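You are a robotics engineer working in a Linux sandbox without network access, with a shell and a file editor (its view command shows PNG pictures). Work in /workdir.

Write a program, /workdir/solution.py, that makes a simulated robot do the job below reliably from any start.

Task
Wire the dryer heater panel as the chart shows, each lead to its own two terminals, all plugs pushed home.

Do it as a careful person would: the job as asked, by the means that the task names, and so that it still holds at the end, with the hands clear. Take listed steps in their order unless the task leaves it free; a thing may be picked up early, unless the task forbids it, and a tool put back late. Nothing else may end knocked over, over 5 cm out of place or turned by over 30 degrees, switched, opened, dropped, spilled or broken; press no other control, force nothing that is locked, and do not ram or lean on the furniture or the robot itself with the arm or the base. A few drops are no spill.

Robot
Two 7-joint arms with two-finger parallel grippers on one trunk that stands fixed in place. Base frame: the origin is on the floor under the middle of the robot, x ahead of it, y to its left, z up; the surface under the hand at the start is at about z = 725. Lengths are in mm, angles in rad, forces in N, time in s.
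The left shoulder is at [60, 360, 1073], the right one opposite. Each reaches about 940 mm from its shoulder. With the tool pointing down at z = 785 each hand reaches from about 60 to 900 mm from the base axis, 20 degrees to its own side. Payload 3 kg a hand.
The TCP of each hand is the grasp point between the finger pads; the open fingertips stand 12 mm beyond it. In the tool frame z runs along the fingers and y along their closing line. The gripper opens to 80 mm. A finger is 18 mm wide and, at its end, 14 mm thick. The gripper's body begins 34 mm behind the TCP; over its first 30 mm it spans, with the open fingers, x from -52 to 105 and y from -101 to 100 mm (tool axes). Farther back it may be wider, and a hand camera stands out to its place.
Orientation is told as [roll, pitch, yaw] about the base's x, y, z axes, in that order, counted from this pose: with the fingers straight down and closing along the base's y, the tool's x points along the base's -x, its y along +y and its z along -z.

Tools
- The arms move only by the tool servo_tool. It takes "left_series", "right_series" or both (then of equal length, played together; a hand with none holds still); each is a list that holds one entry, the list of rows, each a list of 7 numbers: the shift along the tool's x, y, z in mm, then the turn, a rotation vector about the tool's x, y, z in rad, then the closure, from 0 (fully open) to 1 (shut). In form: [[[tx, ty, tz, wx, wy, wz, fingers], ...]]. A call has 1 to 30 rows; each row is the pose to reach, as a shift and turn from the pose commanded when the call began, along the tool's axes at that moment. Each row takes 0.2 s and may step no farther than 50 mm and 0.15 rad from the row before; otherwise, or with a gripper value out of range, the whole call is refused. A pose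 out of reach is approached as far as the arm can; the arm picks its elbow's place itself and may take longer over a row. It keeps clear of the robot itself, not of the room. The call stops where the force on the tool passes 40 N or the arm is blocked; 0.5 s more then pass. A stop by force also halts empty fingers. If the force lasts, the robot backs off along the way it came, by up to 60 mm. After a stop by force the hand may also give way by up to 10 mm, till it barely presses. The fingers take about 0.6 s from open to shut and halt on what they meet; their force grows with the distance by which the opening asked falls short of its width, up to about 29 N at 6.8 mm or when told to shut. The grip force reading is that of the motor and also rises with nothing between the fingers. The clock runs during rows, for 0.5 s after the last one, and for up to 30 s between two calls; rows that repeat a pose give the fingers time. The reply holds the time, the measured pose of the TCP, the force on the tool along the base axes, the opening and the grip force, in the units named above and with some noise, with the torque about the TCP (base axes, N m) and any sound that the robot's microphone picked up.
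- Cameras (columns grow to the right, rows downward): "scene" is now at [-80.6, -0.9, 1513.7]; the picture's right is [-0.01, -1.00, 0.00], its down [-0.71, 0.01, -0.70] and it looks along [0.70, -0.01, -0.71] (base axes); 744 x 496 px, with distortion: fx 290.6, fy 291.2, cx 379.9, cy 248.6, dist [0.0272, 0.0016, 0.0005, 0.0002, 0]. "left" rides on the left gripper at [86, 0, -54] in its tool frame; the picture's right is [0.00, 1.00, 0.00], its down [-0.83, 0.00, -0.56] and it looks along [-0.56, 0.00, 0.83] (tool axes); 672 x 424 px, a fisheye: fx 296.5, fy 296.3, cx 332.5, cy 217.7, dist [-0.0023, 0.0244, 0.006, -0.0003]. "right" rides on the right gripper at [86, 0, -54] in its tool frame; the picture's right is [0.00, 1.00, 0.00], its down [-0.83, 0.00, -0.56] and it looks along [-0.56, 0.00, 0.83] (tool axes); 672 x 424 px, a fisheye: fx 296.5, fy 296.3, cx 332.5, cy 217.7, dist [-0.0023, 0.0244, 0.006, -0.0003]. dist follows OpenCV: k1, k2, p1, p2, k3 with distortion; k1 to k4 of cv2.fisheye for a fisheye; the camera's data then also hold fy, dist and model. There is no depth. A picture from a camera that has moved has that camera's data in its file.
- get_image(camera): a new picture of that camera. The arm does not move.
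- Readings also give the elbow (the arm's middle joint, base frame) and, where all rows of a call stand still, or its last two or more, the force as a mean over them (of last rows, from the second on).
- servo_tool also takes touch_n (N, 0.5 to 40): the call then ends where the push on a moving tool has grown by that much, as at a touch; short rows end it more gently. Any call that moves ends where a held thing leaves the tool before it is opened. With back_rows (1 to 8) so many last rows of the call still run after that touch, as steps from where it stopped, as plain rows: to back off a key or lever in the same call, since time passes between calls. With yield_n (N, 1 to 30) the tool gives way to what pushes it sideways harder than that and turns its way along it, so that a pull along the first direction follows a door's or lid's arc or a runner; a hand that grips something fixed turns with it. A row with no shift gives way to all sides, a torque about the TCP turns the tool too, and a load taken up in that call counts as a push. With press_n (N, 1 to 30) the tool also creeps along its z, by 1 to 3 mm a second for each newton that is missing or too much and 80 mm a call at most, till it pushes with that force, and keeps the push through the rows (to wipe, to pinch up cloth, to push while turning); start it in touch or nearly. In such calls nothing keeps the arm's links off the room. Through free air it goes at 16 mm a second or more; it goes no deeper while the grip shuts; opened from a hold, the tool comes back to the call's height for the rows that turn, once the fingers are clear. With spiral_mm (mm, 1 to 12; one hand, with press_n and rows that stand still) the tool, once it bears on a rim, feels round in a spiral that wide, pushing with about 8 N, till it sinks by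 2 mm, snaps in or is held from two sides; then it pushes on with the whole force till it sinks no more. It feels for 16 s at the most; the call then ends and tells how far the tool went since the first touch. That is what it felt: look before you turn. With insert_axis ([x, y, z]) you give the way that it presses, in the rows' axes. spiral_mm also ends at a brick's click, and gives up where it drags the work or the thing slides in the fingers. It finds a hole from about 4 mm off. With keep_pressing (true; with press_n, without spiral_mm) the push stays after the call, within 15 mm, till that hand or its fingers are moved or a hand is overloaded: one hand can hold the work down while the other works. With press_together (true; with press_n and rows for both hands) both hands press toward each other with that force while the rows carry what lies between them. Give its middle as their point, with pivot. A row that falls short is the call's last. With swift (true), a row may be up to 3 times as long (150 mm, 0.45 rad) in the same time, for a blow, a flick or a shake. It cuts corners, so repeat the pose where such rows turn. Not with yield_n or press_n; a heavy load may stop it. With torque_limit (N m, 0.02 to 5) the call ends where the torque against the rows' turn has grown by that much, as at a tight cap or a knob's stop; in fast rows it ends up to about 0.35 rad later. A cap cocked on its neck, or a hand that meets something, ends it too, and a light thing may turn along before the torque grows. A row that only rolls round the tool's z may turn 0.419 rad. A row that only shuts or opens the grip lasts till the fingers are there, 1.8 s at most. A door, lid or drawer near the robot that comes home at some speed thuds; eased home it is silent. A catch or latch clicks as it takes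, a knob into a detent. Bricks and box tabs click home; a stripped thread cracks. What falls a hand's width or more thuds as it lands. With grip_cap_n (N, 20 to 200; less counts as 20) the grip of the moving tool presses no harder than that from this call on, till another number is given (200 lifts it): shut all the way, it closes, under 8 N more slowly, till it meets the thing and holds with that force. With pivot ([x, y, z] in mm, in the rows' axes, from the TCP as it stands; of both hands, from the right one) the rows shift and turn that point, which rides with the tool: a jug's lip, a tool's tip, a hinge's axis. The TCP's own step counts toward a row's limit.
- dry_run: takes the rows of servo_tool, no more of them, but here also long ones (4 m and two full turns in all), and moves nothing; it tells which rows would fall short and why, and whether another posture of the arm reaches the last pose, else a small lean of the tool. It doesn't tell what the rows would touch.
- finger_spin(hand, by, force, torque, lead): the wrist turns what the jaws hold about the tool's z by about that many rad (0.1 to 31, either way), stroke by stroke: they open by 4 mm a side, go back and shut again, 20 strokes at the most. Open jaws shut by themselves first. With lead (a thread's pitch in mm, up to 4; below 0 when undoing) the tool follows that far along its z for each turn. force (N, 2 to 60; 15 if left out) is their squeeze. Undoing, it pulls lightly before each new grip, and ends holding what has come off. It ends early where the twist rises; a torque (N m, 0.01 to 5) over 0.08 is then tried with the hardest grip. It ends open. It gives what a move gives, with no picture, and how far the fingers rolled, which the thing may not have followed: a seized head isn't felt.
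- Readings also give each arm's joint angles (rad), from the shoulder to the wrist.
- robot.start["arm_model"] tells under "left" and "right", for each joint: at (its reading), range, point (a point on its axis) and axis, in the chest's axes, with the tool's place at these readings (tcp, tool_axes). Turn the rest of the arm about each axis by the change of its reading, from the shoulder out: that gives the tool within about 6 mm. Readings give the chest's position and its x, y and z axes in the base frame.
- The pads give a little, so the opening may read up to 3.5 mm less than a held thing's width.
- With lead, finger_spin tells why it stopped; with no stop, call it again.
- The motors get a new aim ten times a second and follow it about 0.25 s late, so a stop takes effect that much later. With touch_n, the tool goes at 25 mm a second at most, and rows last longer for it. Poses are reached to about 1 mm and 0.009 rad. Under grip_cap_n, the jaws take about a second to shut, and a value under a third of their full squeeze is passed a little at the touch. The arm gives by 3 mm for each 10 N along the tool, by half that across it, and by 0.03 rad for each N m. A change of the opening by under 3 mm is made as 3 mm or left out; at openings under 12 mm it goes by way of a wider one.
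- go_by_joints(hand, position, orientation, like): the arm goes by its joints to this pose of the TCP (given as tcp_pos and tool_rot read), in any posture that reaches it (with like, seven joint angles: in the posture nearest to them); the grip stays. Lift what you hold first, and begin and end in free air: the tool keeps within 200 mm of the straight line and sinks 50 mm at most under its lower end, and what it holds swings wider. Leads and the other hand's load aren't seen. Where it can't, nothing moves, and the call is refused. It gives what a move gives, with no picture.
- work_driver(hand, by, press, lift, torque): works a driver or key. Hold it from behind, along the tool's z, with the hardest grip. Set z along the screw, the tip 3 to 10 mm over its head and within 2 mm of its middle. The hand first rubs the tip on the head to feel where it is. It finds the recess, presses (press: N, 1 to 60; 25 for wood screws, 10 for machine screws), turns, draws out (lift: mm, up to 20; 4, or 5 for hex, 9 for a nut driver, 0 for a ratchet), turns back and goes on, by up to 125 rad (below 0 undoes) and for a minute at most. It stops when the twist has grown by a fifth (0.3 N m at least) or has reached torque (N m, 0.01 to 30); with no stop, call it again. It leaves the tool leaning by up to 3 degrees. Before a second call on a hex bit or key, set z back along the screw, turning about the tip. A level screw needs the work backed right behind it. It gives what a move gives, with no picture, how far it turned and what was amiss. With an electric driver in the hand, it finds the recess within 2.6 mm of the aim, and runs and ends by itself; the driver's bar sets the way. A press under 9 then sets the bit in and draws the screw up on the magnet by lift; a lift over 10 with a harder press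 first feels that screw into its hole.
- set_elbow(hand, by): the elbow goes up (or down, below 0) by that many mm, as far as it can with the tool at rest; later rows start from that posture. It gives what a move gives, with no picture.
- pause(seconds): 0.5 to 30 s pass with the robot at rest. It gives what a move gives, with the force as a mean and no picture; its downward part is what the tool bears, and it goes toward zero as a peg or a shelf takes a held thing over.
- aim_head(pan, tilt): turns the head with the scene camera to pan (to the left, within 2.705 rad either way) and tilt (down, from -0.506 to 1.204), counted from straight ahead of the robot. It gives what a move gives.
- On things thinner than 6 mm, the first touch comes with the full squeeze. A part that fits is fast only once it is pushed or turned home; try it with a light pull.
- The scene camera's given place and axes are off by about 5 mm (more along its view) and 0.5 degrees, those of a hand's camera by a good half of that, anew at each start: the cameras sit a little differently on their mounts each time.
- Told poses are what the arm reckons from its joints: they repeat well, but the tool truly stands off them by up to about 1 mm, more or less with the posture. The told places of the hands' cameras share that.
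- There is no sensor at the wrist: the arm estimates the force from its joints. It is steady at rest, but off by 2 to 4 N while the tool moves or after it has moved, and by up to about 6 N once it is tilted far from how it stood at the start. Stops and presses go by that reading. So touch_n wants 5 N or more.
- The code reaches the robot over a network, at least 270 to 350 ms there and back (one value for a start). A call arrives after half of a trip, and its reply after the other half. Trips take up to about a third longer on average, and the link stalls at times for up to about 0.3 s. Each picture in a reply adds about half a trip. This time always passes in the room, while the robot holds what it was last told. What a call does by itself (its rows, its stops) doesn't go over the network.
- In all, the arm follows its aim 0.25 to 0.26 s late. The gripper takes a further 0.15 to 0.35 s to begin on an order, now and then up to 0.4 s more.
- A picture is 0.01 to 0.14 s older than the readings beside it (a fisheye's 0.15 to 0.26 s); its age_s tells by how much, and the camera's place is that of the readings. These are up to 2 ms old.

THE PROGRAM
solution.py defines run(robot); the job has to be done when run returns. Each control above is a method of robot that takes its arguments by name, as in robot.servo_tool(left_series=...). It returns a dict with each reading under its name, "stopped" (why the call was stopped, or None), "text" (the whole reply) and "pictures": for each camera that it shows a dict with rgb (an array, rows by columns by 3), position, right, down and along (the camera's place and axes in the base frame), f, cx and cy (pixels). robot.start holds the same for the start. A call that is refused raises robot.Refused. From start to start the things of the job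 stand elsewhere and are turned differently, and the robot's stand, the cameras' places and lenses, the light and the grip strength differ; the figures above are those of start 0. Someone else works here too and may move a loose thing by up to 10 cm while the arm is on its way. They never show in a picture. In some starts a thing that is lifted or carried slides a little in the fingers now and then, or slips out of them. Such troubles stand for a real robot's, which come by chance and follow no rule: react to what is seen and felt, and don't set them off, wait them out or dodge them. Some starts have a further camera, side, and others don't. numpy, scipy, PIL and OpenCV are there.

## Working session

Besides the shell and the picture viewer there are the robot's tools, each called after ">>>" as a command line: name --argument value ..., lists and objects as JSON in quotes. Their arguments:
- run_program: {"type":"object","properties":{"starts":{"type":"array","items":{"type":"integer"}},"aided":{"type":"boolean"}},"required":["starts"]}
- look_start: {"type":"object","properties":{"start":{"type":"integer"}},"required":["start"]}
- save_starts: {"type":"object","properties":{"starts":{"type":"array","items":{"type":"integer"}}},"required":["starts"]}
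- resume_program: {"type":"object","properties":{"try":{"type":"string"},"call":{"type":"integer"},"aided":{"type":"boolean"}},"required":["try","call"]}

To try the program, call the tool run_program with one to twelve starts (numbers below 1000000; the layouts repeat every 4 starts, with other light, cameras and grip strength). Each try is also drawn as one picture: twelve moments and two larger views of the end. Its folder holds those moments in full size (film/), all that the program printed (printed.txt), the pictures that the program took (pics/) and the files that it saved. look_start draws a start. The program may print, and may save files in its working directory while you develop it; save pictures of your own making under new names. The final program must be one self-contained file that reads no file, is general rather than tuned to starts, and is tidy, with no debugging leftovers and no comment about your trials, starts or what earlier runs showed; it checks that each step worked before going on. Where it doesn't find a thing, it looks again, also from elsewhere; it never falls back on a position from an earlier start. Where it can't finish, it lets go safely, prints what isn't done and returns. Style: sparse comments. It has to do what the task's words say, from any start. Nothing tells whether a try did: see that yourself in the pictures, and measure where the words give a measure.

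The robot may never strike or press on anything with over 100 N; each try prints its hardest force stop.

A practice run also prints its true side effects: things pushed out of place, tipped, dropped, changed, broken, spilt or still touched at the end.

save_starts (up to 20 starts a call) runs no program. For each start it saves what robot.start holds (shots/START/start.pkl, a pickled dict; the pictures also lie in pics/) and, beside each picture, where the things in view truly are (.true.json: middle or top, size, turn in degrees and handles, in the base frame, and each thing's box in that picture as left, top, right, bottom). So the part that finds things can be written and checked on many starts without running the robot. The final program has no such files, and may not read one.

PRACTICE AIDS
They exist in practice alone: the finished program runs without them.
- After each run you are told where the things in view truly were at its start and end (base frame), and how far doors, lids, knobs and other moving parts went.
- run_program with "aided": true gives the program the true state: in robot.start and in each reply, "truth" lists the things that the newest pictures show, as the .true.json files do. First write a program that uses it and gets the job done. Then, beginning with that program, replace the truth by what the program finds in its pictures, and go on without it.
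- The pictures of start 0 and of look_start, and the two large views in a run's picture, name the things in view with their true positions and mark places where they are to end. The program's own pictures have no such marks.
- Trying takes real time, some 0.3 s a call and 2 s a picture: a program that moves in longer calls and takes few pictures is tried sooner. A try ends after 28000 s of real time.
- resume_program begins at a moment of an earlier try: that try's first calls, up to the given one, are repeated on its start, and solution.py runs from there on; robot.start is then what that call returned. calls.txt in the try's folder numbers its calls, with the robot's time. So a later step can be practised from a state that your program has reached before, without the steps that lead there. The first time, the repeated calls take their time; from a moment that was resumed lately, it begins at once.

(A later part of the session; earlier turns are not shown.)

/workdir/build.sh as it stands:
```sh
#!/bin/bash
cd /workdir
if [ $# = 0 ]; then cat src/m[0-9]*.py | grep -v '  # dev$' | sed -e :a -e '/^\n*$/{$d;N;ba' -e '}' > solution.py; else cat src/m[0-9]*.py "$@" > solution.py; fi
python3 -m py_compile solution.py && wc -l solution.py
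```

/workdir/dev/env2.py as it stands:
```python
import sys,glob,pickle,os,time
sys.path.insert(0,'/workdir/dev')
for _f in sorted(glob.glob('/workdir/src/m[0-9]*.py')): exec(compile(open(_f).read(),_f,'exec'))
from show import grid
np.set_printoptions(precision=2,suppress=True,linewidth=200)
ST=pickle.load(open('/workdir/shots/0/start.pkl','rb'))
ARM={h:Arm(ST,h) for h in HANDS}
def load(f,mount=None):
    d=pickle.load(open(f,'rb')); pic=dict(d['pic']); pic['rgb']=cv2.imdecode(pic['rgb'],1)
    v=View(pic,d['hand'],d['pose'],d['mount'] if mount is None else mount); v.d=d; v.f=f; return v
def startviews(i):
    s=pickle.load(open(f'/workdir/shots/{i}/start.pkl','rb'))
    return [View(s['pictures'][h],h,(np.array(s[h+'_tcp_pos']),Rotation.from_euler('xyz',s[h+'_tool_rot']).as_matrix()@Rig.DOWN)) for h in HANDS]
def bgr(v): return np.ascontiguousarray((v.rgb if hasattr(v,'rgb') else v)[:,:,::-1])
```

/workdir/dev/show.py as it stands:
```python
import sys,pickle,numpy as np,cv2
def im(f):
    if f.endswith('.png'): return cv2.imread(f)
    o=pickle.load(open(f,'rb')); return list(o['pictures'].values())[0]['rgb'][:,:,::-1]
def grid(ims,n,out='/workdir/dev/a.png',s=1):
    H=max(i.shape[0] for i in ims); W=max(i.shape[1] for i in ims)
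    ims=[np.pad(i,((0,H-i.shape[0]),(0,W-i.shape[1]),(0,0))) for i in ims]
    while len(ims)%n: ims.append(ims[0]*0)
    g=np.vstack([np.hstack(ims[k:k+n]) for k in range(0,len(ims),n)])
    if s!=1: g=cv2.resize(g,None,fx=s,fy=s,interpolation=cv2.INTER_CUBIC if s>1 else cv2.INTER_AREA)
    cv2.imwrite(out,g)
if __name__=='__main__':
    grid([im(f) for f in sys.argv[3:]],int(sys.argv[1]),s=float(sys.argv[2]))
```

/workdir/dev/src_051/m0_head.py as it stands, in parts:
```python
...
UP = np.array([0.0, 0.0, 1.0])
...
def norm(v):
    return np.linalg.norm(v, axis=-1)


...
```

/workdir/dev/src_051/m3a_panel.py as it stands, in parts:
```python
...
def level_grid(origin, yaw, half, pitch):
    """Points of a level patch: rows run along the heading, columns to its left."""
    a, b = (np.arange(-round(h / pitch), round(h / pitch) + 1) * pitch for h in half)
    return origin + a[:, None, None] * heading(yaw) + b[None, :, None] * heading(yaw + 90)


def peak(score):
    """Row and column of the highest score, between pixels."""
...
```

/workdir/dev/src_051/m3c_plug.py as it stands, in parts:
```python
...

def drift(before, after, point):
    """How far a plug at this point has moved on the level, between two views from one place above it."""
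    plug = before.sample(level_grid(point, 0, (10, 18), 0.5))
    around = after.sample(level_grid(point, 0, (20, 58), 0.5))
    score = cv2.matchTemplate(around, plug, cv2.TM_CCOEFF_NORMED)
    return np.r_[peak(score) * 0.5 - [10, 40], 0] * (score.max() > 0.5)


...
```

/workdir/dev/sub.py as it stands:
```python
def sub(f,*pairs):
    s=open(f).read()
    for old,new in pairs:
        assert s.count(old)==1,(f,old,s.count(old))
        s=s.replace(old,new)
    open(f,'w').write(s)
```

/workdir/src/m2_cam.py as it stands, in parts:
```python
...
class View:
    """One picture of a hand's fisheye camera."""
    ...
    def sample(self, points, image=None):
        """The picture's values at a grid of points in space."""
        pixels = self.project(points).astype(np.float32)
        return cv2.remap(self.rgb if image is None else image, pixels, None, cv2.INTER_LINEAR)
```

>>> run_program --starts '[212,215,216,217,218,219]'

```text
start 212: the program ran to its end; ended at 1628 s after 814 calls; force stops 0; side effects: none; picture: runs/055_start212/film.png
truly, at the start (base frame, mm): red lead middle [766.0, -243.0, 728.0]; red plug middle [640.0, -283.0, 730.0], turned -173.0 degrees; red plug middle [883.0, -176.0, 730.0], turned -150.0 degrees; orange lead middle [742.0, 393.0, 728.0]; orange plug middle [609.0, 413.0, 730.0], turned 178.0 degrees; orange plug middle [875.0, 375.0, 730.0], turned 164.0 degrees; yellow lead middle [787.0, 302.0, 728.0]; yellow plug middle [652.0, 296.0, 730.0], turned -171.0 degrees; yellow plug middle [921.0, 310.0, 730.0], turned 176.0 degrees; blue lead middle [693.0, 272.0, 728.0]; blue plug middle [559.0, 267.0, 730.0], turned -170.0 degrees; blue plug middle [828.0, 278.0, 730.0], turned 177.0 degrees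; purple lead middle [790.0, -241.0, 729.0]; purple plug middle [658.0, -212.0, 730.0], turned 160.0 degrees; purple plug middle [923.0, -261.0, 730.0], turned -174.0 degrees; white lead middle [792.0, -363.0, 728.0]
truly, at the end (base frame, mm): red lead middle [708.0, 87.0, 797.0]; red plug middle [691.0, 161.0, 773.0], turned 60.0 degrees; red plug middle [690.0, 49.0, 772.0], turned 151.0 degrees; orange lead middle [755.0, -29.0, 825.0]; orange plug middle [690.0, 11.0, 772.0], turned 17.0 degrees; orange plug middle [790.0, -101.0, 772.0], turned -65.0 degrees; yellow lead middle [744.0, -108.0, 822.0]; yellow plug middle [690.0, -139.0, 772.0], turned 38.0 degrees; yellow plug middle [790.0, -139.0, 772.0], turned -107.0 degrees; blue lead middle [742.0, -40.0, 826.0]; blue plug middle [690.0, -101.0, 772.0], turned -59.0 degrees; blue plug middle [790.0, 11.0, 772.0], turned -96.0 degrees; purple lead middle [792.0, 99.0, 842.0]; purple plug middle [790.0, 49.0, 772.0], turned 76.0 degrees; purple plug middle [790.0, 161.0, 772.0], turned 62.0 degrees; white lead middle [747.0, 176.0, 829.0]
All leads are plugged in as the chart shows.

start 215: the program ran to its end; ended at 1648 s after 812 calls; force stops 0; side effects: none; picture: runs/055_start215/film.png
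truly, at the start (base frame, mm): red lead middle [679.0, -275.0, 728.0]; red plug middle [545.0, -266.0, 730.0], turned -177.0 degrees; red plug middle [814.0, -281.0, 730.0], turned 172.0 degrees; orange lead middle [766.0, 412.0, 728.0]; orange plug middle [635.0, 443.0, 730.0], turned 173.0 degrees; orange plug middle [898.0, 383.0, 730.0], turned 160.0 degrees; yellow lead middle [751.0, 272.0, 728.0]; yellow plug middle [620.0, 303.0, 730.0], turned 173.0 degrees; yellow plug middle [882.0, 241.0, 730.0], turned 159.0 degrees; blue lead middle [695.0, 376.0, 728.0]; blue plug middle [572.0, 431.0, 730.0], turned 164.0 degrees; blue plug middle [819.0, 323.0, 730.0], turned 151.0 degrees; purple lead middle [735.0, -226.0, 728.0]; purple plug middle [601.0, -219.0, 730.0], turned -176.0 degrees; purple plug middle [870.0, -232.0, 730.0], turned 170.0 degrees; white lead middle [707.0, -358.0, 728.0]
truly, at the end (base frame, mm): red lead middle [706.0, 86.0, 795.0]; red plug middle [690.0, 161.0, 772.0], turned 61.0 degrees; red plug middle [690.0, 49.0, 772.0], turned 149.0 degrees; orange lead middle [750.0, -29.0, 824.0]; orange plug middle [690.0, 11.0, 772.0], turned 27.0 degrees; orange plug middle [790.0, -101.0, 772.0], turned -69.0 degrees; yellow lead middle [749.0, -108.0, 821.0]; yellow plug middle [690.0, -139.0, 772.0], turned 14.0 degrees; yellow plug middle [790.0, -139.0, 773.0], turned -119.0 degrees; blue lead middle [743.0, -36.0, 822.0]; blue plug middle [690.0, -101.0, 772.0], turned -44.0 degrees; blue plug middle [790.0, 11.0, 773.0], turned -128.0 degrees; purple lead middle [787.0, 99.0, 842.0]; purple plug middle [790.0, 49.0, 772.0], turned 97.0 degrees; purple plug middle [790.0, 161.0, 772.0], turned 62.0 degrees; white lead middle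 [743.0, 175.0, 832.0]
All leads are plugged in as the chart shows.

start 216: the program ran to its end; ended at 1704 s after 838 calls; force stops 0; side effects: none; picture: runs/055_start216/film.png
truly, at the start (base frame, mm): red lead middle [766.0, -244.0, 728.0]; red plug middle [640.0, -283.0, 730.0], turned -173.0 degrees; red plug middle [882.0, -177.0, 730.0], turned -150.0 degrees; orange lead middle [742.0, 393.0, 728.0]; orange plug middle [609.0, 413.0, 730.0], turned 178.0 degrees; orange plug middle [875.0, 374.0, 730.0], turned 164.0 degrees; yellow lead middle [787.0, 302.0, 728.0]; yellow plug middle [652.0, 296.0, 730.0], turned -171.0 degrees; yellow plug middle [921.0, 309.0, 730.0], turned 176.0 degrees; blue lead middle [694.0, 272.0, 728.0]; blue plug middle [559.0, 267.0, 730.0], turned -170.0 degrees; blue plug middle [828.0, 278.0, 730.0], turned 177.0 degrees; purple lead middle [790.0, -241.0, 729.0]; purple plug middle [658.0, -212.0, 730.0], turned 160.0 degrees; purple plug middle [923.0, -261.0, 730.0], turned -174.0 degrees; white lead middle [792.0, -363.0, 728.0]
truly, at the end (base frame, mm): red lead middle [706.0, 88.0, 791.0]; red plug middle [690.0, 161.0, 772.0], turned 48.0 degrees; red plug middle [691.0, 49.0, 773.0], turned 154.0 degrees; orange lead middle [751.0, -28.0, 825.0]; orange plug middle [690.0, 11.0, 772.0], turned 24.0 degrees; orange plug middle [790.0, -101.0, 772.0], turned -71.0 degrees; yellow lead middle [744.0, -108.0, 822.0]; yellow plug middle [690.0, -139.0, 772.0], turned 27.0 degrees; yellow plug middle [790.0, -139.0, 772.0], turned -89.0 degrees; blue lead middle [741.0, -40.0, 826.0]; blue plug middle [690.0, -101.0, 772.0], turned -45.0 degrees; blue plug middle [790.0, 11.0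, 772.0], turned -99.0 degrees; purple lead middle [793.0, 98.0, 841.0]; purple plug middle [790.0, 49.0, 772.0], turned 77.0 degrees; purple plug middle [790.0, 161.0, 772.0], turned 74.0 degrees; white lead middle [746.0, 175.0, 828.0]
All leads are plugged in as the chart shows.

start 217: the program ran to its end; ended at 1648 s after 805 calls; force stops 0; side effects: none; picture: runs/055_start217/film.png
truly, at the start (base frame, mm): red lead middle [771.0, -229.0, 729.0]; red plug middle [646.0, -280.0, 730.0], turned -166.0 degrees; red plug middle [895.0, -177.0, 730.0], turned -156.0 degrees; orange lead middle [770.0, 430.0, 728.0]; orange plug middle [636.0, 444.0, 730.0], turned -180.0 degrees; orange plug middle [904.0, 416.0, 730.0], turned 167.0 degrees; yellow lead middle [689.0, 289.0, 728.0]; yellow plug middle [554.0, 296.0, 730.0], turned -177.0 degrees; yellow plug middle [823.0, 283.0, 730.0], turned 170.0 degrees; blue lead middle [754.0, 328.0, 728.0]; blue plug middle [619.0, 333.0, 730.0], turned -175.0 degrees; blue plug middle [888.0, 324.0, 730.0], turned 172.0 degrees; purple lead middle [765.0, -235.0, 728.0]; purple plug middle [632.0, -218.0, 730.0], turned -171.0 degrees; purple plug middle [898.0, -251.0, 730.0], turned 172.0 degrees; white lead middle [678.0, -359.0, 728.0]
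truly, at the end (base frame, mm): red lead middle [705.0, 88.0, 790.0]; red plug middle [690.0, 161.0, 772.0], turned 59.0 degrees; red plug middle [691.0, 49.0, 772.0], turned 151.0 degrees; orange lead middle [746.0, -30.0, 826.0]; orange plug middle [690.0, 11.0, 772.0], turned 15.0 degrees; orange plug middle [790.0, -101.0, 772.0], turned -45.0 degrees; yellow lead middle [743.0, -108.0, 824.0]; yellow plug middle [690.0, -139.0, 772.0], turned 27.0 degrees; yellow plug middle [790.0, -139.0, 772.0], turned -89.0 degrees; blue lead middle [743.0, -35.0, 823.0]; blue plug middle [690.0, -101.0, 772.0], turned -39.0 degrees; blue plug middle [790.0, 11.0, 773.0], turned -127.0 degrees; purple lead middle [790.0, 97.0, 841.0]; purple plug middle [790.0, 49.0, 772.0], turned 77.0 degrees; purple plug middle [790.0, 160.0, 772.0], turned 69.0 degrees; white lead middle [744.0, 175.0, 833.0]
All leads are plugged in as the chart shows.

start 218: the program ran to its end; ended at 1826 s after 911 calls; force stops 1, the hardest at 40 N; side effects: none; picture: runs/055_start218/film.png
truly, at the start (base frame, mm): red lead middle [756.0, -323.0, 729.0]; red plug middle [631.0, -273.0, 730.0], turned 160.0 degrees; red plug middle [883.0, -367.0, 730.0], turned 164.0 degrees; orange lead middle [797.0, 425.0, 728.0]; orange plug middle [662.0, 429.0, 730.0], turned -175.0 degrees; orange plug middle [932.0, 421.0, 730.0], turned 171.0 degrees; yellow lead middle [703.0, 267.0, 728.0]; yellow plug middle [570.0, 246.0, 730.0], turned -165.0 degrees; yellow plug middle [836.0, 289.0, 730.0], turned -178.0 degrees; blue lead middle [772.0, 308.0, 728.0]; blue plug middle [638.0, 325.0, 730.0], turned -180.0 degrees; blue plug middle [906.0, 292.0, 730.0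], turned 167.0 degrees; purple lead middle [679.0, -211.0, 728.0]; purple plug middle [548.0, -180.0, 730.0], turned 173.0 degrees; purple plug middle [811.0, -241.0, 730.0], turned 160.0 degrees; white lead middle [773.0, -304.0, 728.0]
truly, at the end (base frame, mm): red lead middle [703.0, 88.0, 791.0]; red plug middle [690.0, 161.0, 772.0], turned 57.0 degrees; red plug middle [690.0, 49.0, 772.0], turned 149.0 degrees; orange lead middle [750.0, -28.0, 824.0]; orange plug middle [690.0, 11.0, 772.0], turned 31.0 degrees; orange plug middle [790.0, -101.0, 772.0], turned -65.0 degrees; yellow lead middle [743.0, -108.0, 823.0]; yellow plug middle [690.0, -139.0, 772.0], turned 29.0 degrees; yellow plug middle [790.0, -139.0, 772.0], turned -88.0 degrees; blue lead middle [741.0, -34.0, 823.0]; blue plug middle [690.0, -101.0, 772.0], turned -33.0 degrees; blue plug middle [790.0, 11.0, 772.0], turned -102.0 degrees; purple lead middle [790.0, 99.0, 841.0]; purple plug middle [790.0, 49.0, 772.0], turned 68.0 degrees; purple plug middle [790.0, 161.0, 772.0], turned 60.0 degrees; white lead middle [744.0, 182.0, 839.0]
Setback: the hanging plug gave way to the gripper
Setback: the hanging plug gave way to the gripper
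Setback: the hanging plug gave way to the gripper
STOP 632 left [683.   49.5 782.8] F[-6.7  1.1 -1.9] press<push_in<plug_second ['heard: snap', 'stopped in row 2 (left hand): the force on the tool passed its limit at 40 N (the readings are from after the ']
All leads are plugged in as the chart shows.

start 219: the program ran to its end; ended at 1660 s after 815 calls; force stops 0; side effects: none; picture: runs/055_start219/film.png
truly, at the start (base frame, mm): red lead middle [679.0, -275.0, 728.0]; red plug middle [545.0, -266.0, 730.0], turned -177.0 degrees; red plug middle [814.0, -281.0, 730.0], turned 172.0 degrees; orange lead middle [766.0, 412.0, 728.0]; orange plug middle [635.0, 443.0, 730.0], turned 173.0 degrees; orange plug middle [898.0, 383.0, 730.0], turned 160.0 degrees; yellow lead middle [751.0, 272.0, 728.0]; yellow plug middle [620.0, 303.0, 730.0], turned 173.0 degrees; yellow plug middle [882.0, 241.0, 730.0], turned 159.0 degrees; blue lead middle [695.0, 376.0, 728.0]; blue plug middle [572.0, 431.0, 730.0], turned 164.0 degrees; blue plug middle [819.0, 323.0, 730.0], turned 151.0 degrees; purple lead middle [735.0, -226.0, 728.0]; purple plug middle [601.0, -219.0, 730.0], turned -176.0 degrees; purple plug middle [870.0, -232.0, 730.0], turned 170.0 degrees; white lead middle [707.0, -358.0, 728.0]
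truly, at the end (base frame, mm): red lead middle [704.0, 89.0, 791.0]; red plug middle [690.0, 161.0, 772.0], turned 39.0 degrees; red plug middle [690.0, 49.0, 772.0], turned 167.0 degrees; orange lead middle [747.0, -30.0, 827.0]; orange plug middle [690.0, 11.0, 772.0], turned 0.0 degrees; orange plug middle [790.0, -101.0, 772.0], turned -43.0 degrees; yellow lead middle [743.0, -110.0, 827.0]; yellow plug middle [690.0, -139.0, 772.0], turned 2.0 degrees; yellow plug middle [790.0, -139.0, 772.0], turned -78.0 degrees; blue lead middle [741.0, -46.0, 826.0]; blue plug middle [690.0, -101.0, 772.0], turned -53.0 degrees; blue plug middle [790.0, 11.0, 772.0], turned -98.0 degrees; purple lead middle [792.0, 97.0, 841.0]; purple plug middle [790.0, 49.0, 772.0], turned 73.0 degrees; purple plug middle [790.0, 161.0, 772.0], turned 61.0 degrees; white lead middle [745.0, 173.0, 827.0]
All leads are plugged in as the chart shows.
```

```bash
cd /workdir; grep -E "reach_for|fingers<take|release<take|present" runs/055_start218/log.txt | awk '$1>250 && $1<520' | cut -c1-90 | head -70; ls runs/055_start218/pics | grep png | awk -F_ '$1>300 && $1<560' | tr '\n' ' '
```

```text
320 left [544.3  99.9 799.6] F[-3.4  1.3 -2.4] reach_for<take<advance []
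322 left [549.2  40.2 799.5] F[-1.2  1.4 -3. ] reach_for<take<advance []
323 left [557.4  40.7 799.7] F[-3.1  1.3 -2.3] reach_for<take<advance []
326 left [557.3  40.6 799.7] F[-3.1  1.3 -2.6] fingers<take<advance<attempt<connect []
345 right [534.5 -31.6 802.1] F[-0.8  0.3  2.4] reach_for<take<advance []
346 right [539.1  28.2 802.6] F[-0.8  0.8  1.5] reach_for<take<advance []
347 right [547.2  28.3 802.7] F[-1.9 -0.1  2.3] reach_for<take<advance []
348 right [547.3  28.1 802.4] F[-1.7  0.6  2.9] settle<reach_for<take []
349 right [546.7  27.  802.4] F[-1.3  0.7  1.9] settle<reach_for<take []
350 right [547.2  27.8 802. ] F[-1.1  1.4  1.8] settle<reach_for<take []
353 right [547.1  27.9 802.1] F[-0.9  1.5  1.7] fingers<release<take<advance<attempt []
374 right [531.2 -30.5 803.2] F[-1.8 -0.4  2.5] reach_for<take<advance []
375 right [535.9  28.1 801.2] F[-0.8  0.4  1.9] reach_for<take<advance []
376 right [546.6  27.6 801.9] F[-2.2  1.7  2.8] reach_for<take<advance []
377 right [547.6  27.  801.6] F[-0.3  1.7  3.3] settle<reach_for<take []
378 right [547.2  27.6 801.7] F[-1.3  2.2  3.7] settle<reach_for<take []
381 right [546.5  24.6 802.1] F[-0.9  0.7  2.8] reach_for<take<advance []
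384 right [547.2  27.9 802.3] F[-1.7  0.3  2.2] reach_for<take<advance []
385 right [547.5  27.6 802.2] F[-2.3  1.2  1.7] settle<reach_for<take []
388 right [547.4  27.6 802.1] F[-2.1  1.   1.4] fingers<release<take<advance<attempt []
409 right [527.8 -31.8 801.5] F[-0.7 -0.2  2.1] reach_for<take<advance []
410 right [532.1  27.2 801.7] F[-1.1 -0.2  3. ] reach_for<take<advance []
411 right [546.4  26.8 801.6] F[-1.3  0.6  1.4] reach_for<take<advance []
412 right [546.8  25.9 802.1] F[-2.4  0.8  3.2] settle<reach_for<take []
413 right [546.2  26.1 801.8] F[-1.7 -0.1  1.5] settle<reach_for<take []
416 right [546.2  23.5 802.4] F[-1.5  0.6  2.9] reach_for<take<advance []
417 right [546.5  22.4 801.2] F[-1.9  1.4  2.2] settle<reach_for<take []
418 right [546.3  22.3 802.3] F[-0.1  0.8  1.2] settle<reach_for<take []
419 right [546.3  23.3 801.1] F[-0.7  0.3  2.2] settle<reach_for<take []
422 right [545.8  26.2 802.1] F[-1.9  1.4  2.8] reach_for<take<advance []
423 right [547.   26.3 802.3] F[-1.5  1.6  3.3] settle<reach_for<take []
424 right [546.6  26.3 801.4] F[-1.5  1.2  2.2] settle<reach_for<take []
425 right [545.3  27.  801.9] F[-1.8  1.1  1.1] settle<reach_for<take []
428 right [545.5  26.9 802. ] F[-1.6  1.2  1. ] fingers<release<take<advance<attempt []
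449 right [523.5 -30.4 802.3] F[-1.1  0.3  4.5] reach_for<take<advance []
450 right [529.6  27.2 801.3] F[-1.2  0.2  3.2] reach_for<take<advance []
451 right [546.3  27.3 802.4] F[-1.5  0.6  3.1] reach_for<take<advance []
452 right [546.1  27.4 802.2] F[-1.7  0.8  3.4] settle<reach_for<take []
453 right [547.3  26.3 801.3] F[-2.2  0.1  2.1] settle<reach_for<take []
454 right [546.3  27.4 802.4] F[-0.3  0.3  2.8] settle<reach_for<take []
457 right [545.9  26.9 802.5] F[-0.5  1.5  2.9] fingers<take<advance<attempt<connect []
324_left.png 329_right.png 334_left.png 339_right.png 342_right.png 353_left.png 357_left.png 360_left.png 363_left.png 364_right.png 370_right.png 380_right.png 383_right.png 386_right.png 389_right.png 390_left.png 399_left.png 410_right.png 413_right.png 417_right.png 420_right.png 421_left.png 428_left.png 431_left.png 435_left.png 447_right.png 450_right.png 453_right.png 456_right.png 457_left.png 464_left.png 471_left.png 477_left.png 488_right.png 491_right.png 495_right.png 498_right.png 499_left.png 507_left.png 514_left.png 516_left.png 535_right.png 537_right.png 
```

```bash
cd /workdir; cat > /tmp/t.py <<'EOF'
exec(open('/workdir/dev/env2.py').read())
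import json
def pv(f):
    j=json.load(open(f+'.json')); j['rgb']=cv2.imread(f+'.png')[:,:,::-1]
    if 'position' not in j: print(j.keys())
    return View(j,'left',(np.zeros(3),np.eye(3)))
d='runs/055_start218/pics/'
p=np.array([563,32,795.]); ims=[]
for b,As in ((390,(399,)),(421,(428,431,435)),(457,(464,471,477)),(499,(507,))):
    B=pv(d+'%03d_left'%b); row=[B.sample(level_grid(p,0,(20,58),.5))]
    for a in As:
        A=pv(d+'%03d_left'%a); row.append(A.sample(level_grid(p,0,(20,58),.5)))
        s=cv2.matchTemplate(row[-1],B.sample(level_grid(p,0,(10,18),.5)),cv2.TM_CCOEFF_NORMED); print(b,a,drift(B,A,p),round(s.max(),2))
    row+=[np.zeros_like(row[0])]*(4-len(row)); ims.append(np.hstack(row))
cv2.imwrite('dev/a.png',cv2.resize(bgr(np.vstack(ims)),None,fx=1.5,fy=1.5))
EOF
python3 /tmp/t.py
```

```text
390 399 [ 0. -0.  0.] 0.47
421 428 [ 8.37 -3.48  0.  ] 0.58
421 431 [ 8.37 -3.44  0.  ] 0.61
421 435 [ 0. -0.  0.] 0.47
457 464 [ 8.49 -2.44  0.  ] 0.66
457 471 [ 8.56 -1.72  0.  ] 0.65
457 477 [ 6.35 -5.59  0.  ] 0.54
499 507 [ 8.66 -1.18  0.  ] 0.67
```

View /workdir/dev/a.png

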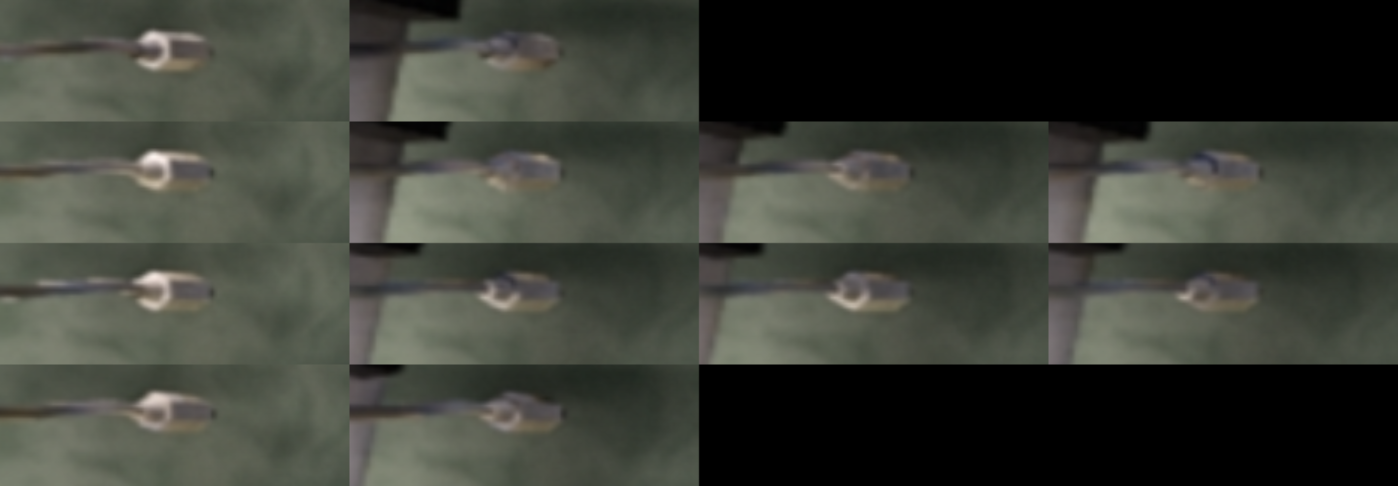

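```bash
cd /workdir; cat > /tmp/mk.py <<'EOF'
exec(open('/workdir/dev/env2.py').read())
import re,json
D=[]
def near(v,p):
    T=[t for t in (v.d['truth'] or []) if t['name']==v.d['note']+' plug' and norm(np.array(t['centre'])-p)<45]
    return np.array(T[0]['centre']) if T else None
for d in sorted(glob.glob('runs/044_*')+glob.glob('runs/045_*')+glob.glob('runs/049_*')+glob.glob('runs/050_*')):
    F=sorted(glob.glob(d+'/v*.pkl')); txt=open(d+'/log.txt').read()
    hang={int(m[1]):np.array(m[2].split(),float) for m in re.finditer(r'hang (\d+) \w+ \[([^\]]*)\]',txt)}
    c=np.array(re.search(r'\[([^\]]*)\] \{',txt)[1].split(),float); stage=np.r_[c[0]-172,c[1],795]
    for i,f in enumerate(F):
        if 'reach_for' in f:
            j=i-1
            while 'reach_for' in F[j]: j-=1
            b,a=load(F[j]),load(f); n=int(os.path.basename(F[j])[1:5])
            p=stage+UP*40*(d>'runs/050') if 'present' in F[j] else stage+hang[n]
            tb,ta=near(b,p),near(a,p)
            if tb is None or ta is None: t=np.nan
            else:
                ray=ta-b.p; t=(b.p+ray*(tb[2]-b.p[2])/ray[2]-tb)[1]
            g=level_grid(p,0,(26,64),.5); D.append((d[5:]+':%d'%a.d.get('n',int(os.path.basename(f)[1:5])),b.d['note'],t,b.sample(g),a.sample(g),b.hand))
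def pv(f):
    j=json.load(open(f+'.json')); j['rgb']=cv2.imread(f+'.png')[:,:,::-1]
    return View(j,'left',(np.zeros(3),np.eye(3)))
d='runs/055_start218/pics/'; g=level_grid(np.array([563,27,795.])+[0,0,0],0,(26,64),.5)
for b,As in ((390,(399,)),(421,(428,431,435)),(457,(464,471,477)),(499,(507,))):
    g=level_grid(np.array([567,33,795.]),0,(26,64),.5)
    for a in As: D.append(('218:%d'%a,'white',0.0,pv(d+'%03d_left'%b).sample(g),pv(d+'%03d_left'%a).sample(g),'left'))
pickle.dump(D,open('/tmp/drift.pkl','wb')); print(len(D))
EOF
python3 /tmp/mk.py; cat > /tmp/t.py <<'EOF'
exec(open('/workdir/dev/env2.py').read())
D=pickle.load(open('/tmp/drift.pkl','rb'))
def raw(x): return x
def logs(x): return np.log(x+np.float32(10))
def chroma(x):
    l=cv2.GaussianBlur(logs(x),(0,0),1); return l-l.mean(-1,keepdims=True)
def contrast(x,w=0.6,gain=5):
    ground=cv2.resize(cv2.medianBlur(x[::3,::3].copy(),25),x.shape[1::-1]); r=logs(x)-logs(ground); s=r.mean(-1)
    return np.tanh(gain*np.hypot(norm(r-s[...,None]),w*s))
def edges(x,w=0.3,k=1.5):
    l=cv2.GaussianBlur(logs(x),(0,0),1.5); l=l-(1-w)*l.mean(-1,keepdims=True)
    e=np.sqrt(sum((g**2).sum(-1) for g in np.gradient(l,axis=(0,1)))); return np.tanh(e/e.mean()/k)
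def mix(x,w=0.15):
    l=cv2.GaussianBlur(logs(x),(0,0),1); return l-(1-w)*l.mean(-1,keepdims=True)
M=dict(raw=raw,chroma=chroma,mix=mix,mix3=lambda x:mix(x,.3),con=contrast,con2=lambda x:contrast(x,.2,10),edges=edges,edges1=lambda x:edges(x,1))
for name,f in M.items():
    E=[];S=[];W=[];bad=[]
    for tag,c,t,b,a,h in D:
        s=cv2.matchTemplate(f(a)[12:-12,12:-12],f(b)[32:-32,92:-92],cv2.TM_CCOEFF_NORMED); m=peak(s)[1]*.5-40
        e=m-(t if np.isfinite(t) else 0); S.append(s.max())
        (W if c=='white' else E).append(abs(e))
        if abs(e)>3: bad.append('%s %s %.0f/%.0f/%.2f'%(tag,c[0],t,m,s.max()))
    print(name,np.percentile(E,[50,90,98]),np.percentile(W,[50,75,90,98]),np.percentile(S,[0,2,10,50]),len(bad),bad[:5])
EOF
python3 /tmp/t.py
```

```text
370
raw [0.28 1.16 3.49] [0.63 1.3  2.   4.44] [0.25 0.45 0.73 0.91] 10 ['044_start48:273 p 8/40/0.25', '044_start48:304 p 7/40/0.36', '044_start48:333 p 8/37/0.40', '044_start48:422 p 2/37/0.31', '049_start57:515 b 4/-21/0.62']
chroma [0.21 0.77 1.11] [0.43 1.22 1.93 2.86] [0.72 0.81 0.93 0.99] 1 ['049_start59:493 w nan/-5/0.79']
mix [0.2  0.77 1.11] [0.58 1.2  1.95 2.58] [0.44 0.8  0.94 0.98] 1 ['049_start59:493 w nan/-5/0.94']
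mix3 [0.19 0.76 1.1 ] [0.57 1.3  2.44 4.3 ] [0.36 0.7  0.93 0.97] 2 ['049_start59:493 w nan/-5/0.97', '050_start63:417 w nan/-25/0.36']
con [0.25 0.79 1.18] [ 0.46  1.1   2.18 26.53] [0.61 0.75 0.9  0.95] 8 ['044_start48:273 p 8/5/0.73', '044_start48:304 p 7/4/0.75', '044_start48:333 p 8/4/0.71', '044_start48:390 p 0/-6/0.64', '044_start48:422 p 2/-3/0.75']
con2 [0.27 0.8  1.38] [0.47 0.96 1.5  2.56] [0.63 0.73 0.82 0.91] 6 ['044_start48:273 p 8/5/0.72', '044_start48:304 p 7/4/0.74', '044_start48:333 p 8/3/0.70', '044_start48:390 p 0/-5/0.65', '044_start48:422 p 2/-2/0.74']
edges [0.23 0.77 1.11] [0.3  0.98 1.55 2.48] [0.65 0.82 0.88 0.95] 1 ['049_start59:493 w nan/-5/0.93']
edges1 [0.2  0.77 1.15] [0.26 1.08 1.64 2.39] [0.55 0.74 0.85 0.92] 1 ['049_start59:493 w nan/-5/0.91']
```

```bash
cd /workdir; cat > /tmp/e.py <<'EOF'
exec(open('dev/sub.py').read())
sub('src/m3c_plug.py',
('''def drift(before, after, point):
''','''def edge_map(patch):
    """Where the colour changes, in a form that hardly depends on light and shadow."""
    shade = cv2.GaussianBlur(np.log(patch + np.float32(10)), (0, 0), 1.5)
    edges = norm(np.hypot(*np.gradient(shade - 0.7 * shade.mean(-1, keepdims=True), axis=(0, 1))))
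    return np.tanh(edges / edges.mean() / 1.5)


def drift(before, after, point):
'''),
('''    plug = before.sample(level_grid(point, 0, (10, 18), 0.5))
    around = after.sample(level_grid(point, 0, (20, 58), 0.5))
    score = cv2.matchTemplate(around, plug, cv2.TM_CCOEFF_NORMED)
''','''    plug, around = (edge_map(view.sample(level_grid(point, 0, (20, 58), 0.5))) for view in (before, after))
    score = cv2.matchTemplate(around, plug[20:-20, 80:-80], cv2.TM_CCOEFF_NORMED)
'''))
EOF
python3 /tmp/e.py; cat > /tmp/t.py <<'EOF'
exec(open('/workdir/dev/env2.py').read())
D=pickle.load(open('/tmp/drift.pkl','rb'))
class V:
    def __init__(s,x): s.x=x
    def sample(s,g): assert g.shape[:2]==s.x[12:-12,12:-12].shape[:2]; return s.x[12:-12,12:-12]
E=[(abs(drift(V(b),V(a),np.zeros(3))[1]-(t if np.isfinite(t) else 0)),tag) for tag,c,t,b,a,h in D]
print(np.percentile([e[0] for e in E],[50,90,98]),sorted(E)[-4:],[round(e[0],1) for e in E[-8:]])
EOF
python3 /tmp/t.py; ./build.sh; awk 'length>120' solution.py; grep -n "dev\b\|\.info\|scores = scores" solution.py; md5sum solution.py; cp solution.py dev/final_056.py
```

```text
[0.24 0.95 1.41] [(np.float64(2.0686067417263985), '045_start55:346'), (np.float64(2.176094815135002), '045_start55:343'), (np.float64(2.5213910434395075), '049_start59:487'), (np.float64(4.499742642859928), '049_start59:493')] [np.float64(0.0), np.float64(0.2), np.float64(0.3), np.float64(0.0), np.float64(0.3), np.float64(0.2), np.float64(0.2), np.float64(0.1)]
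1427 solution.py
0ff3d7986e2a388e7b17949aac165122  solution.py
```

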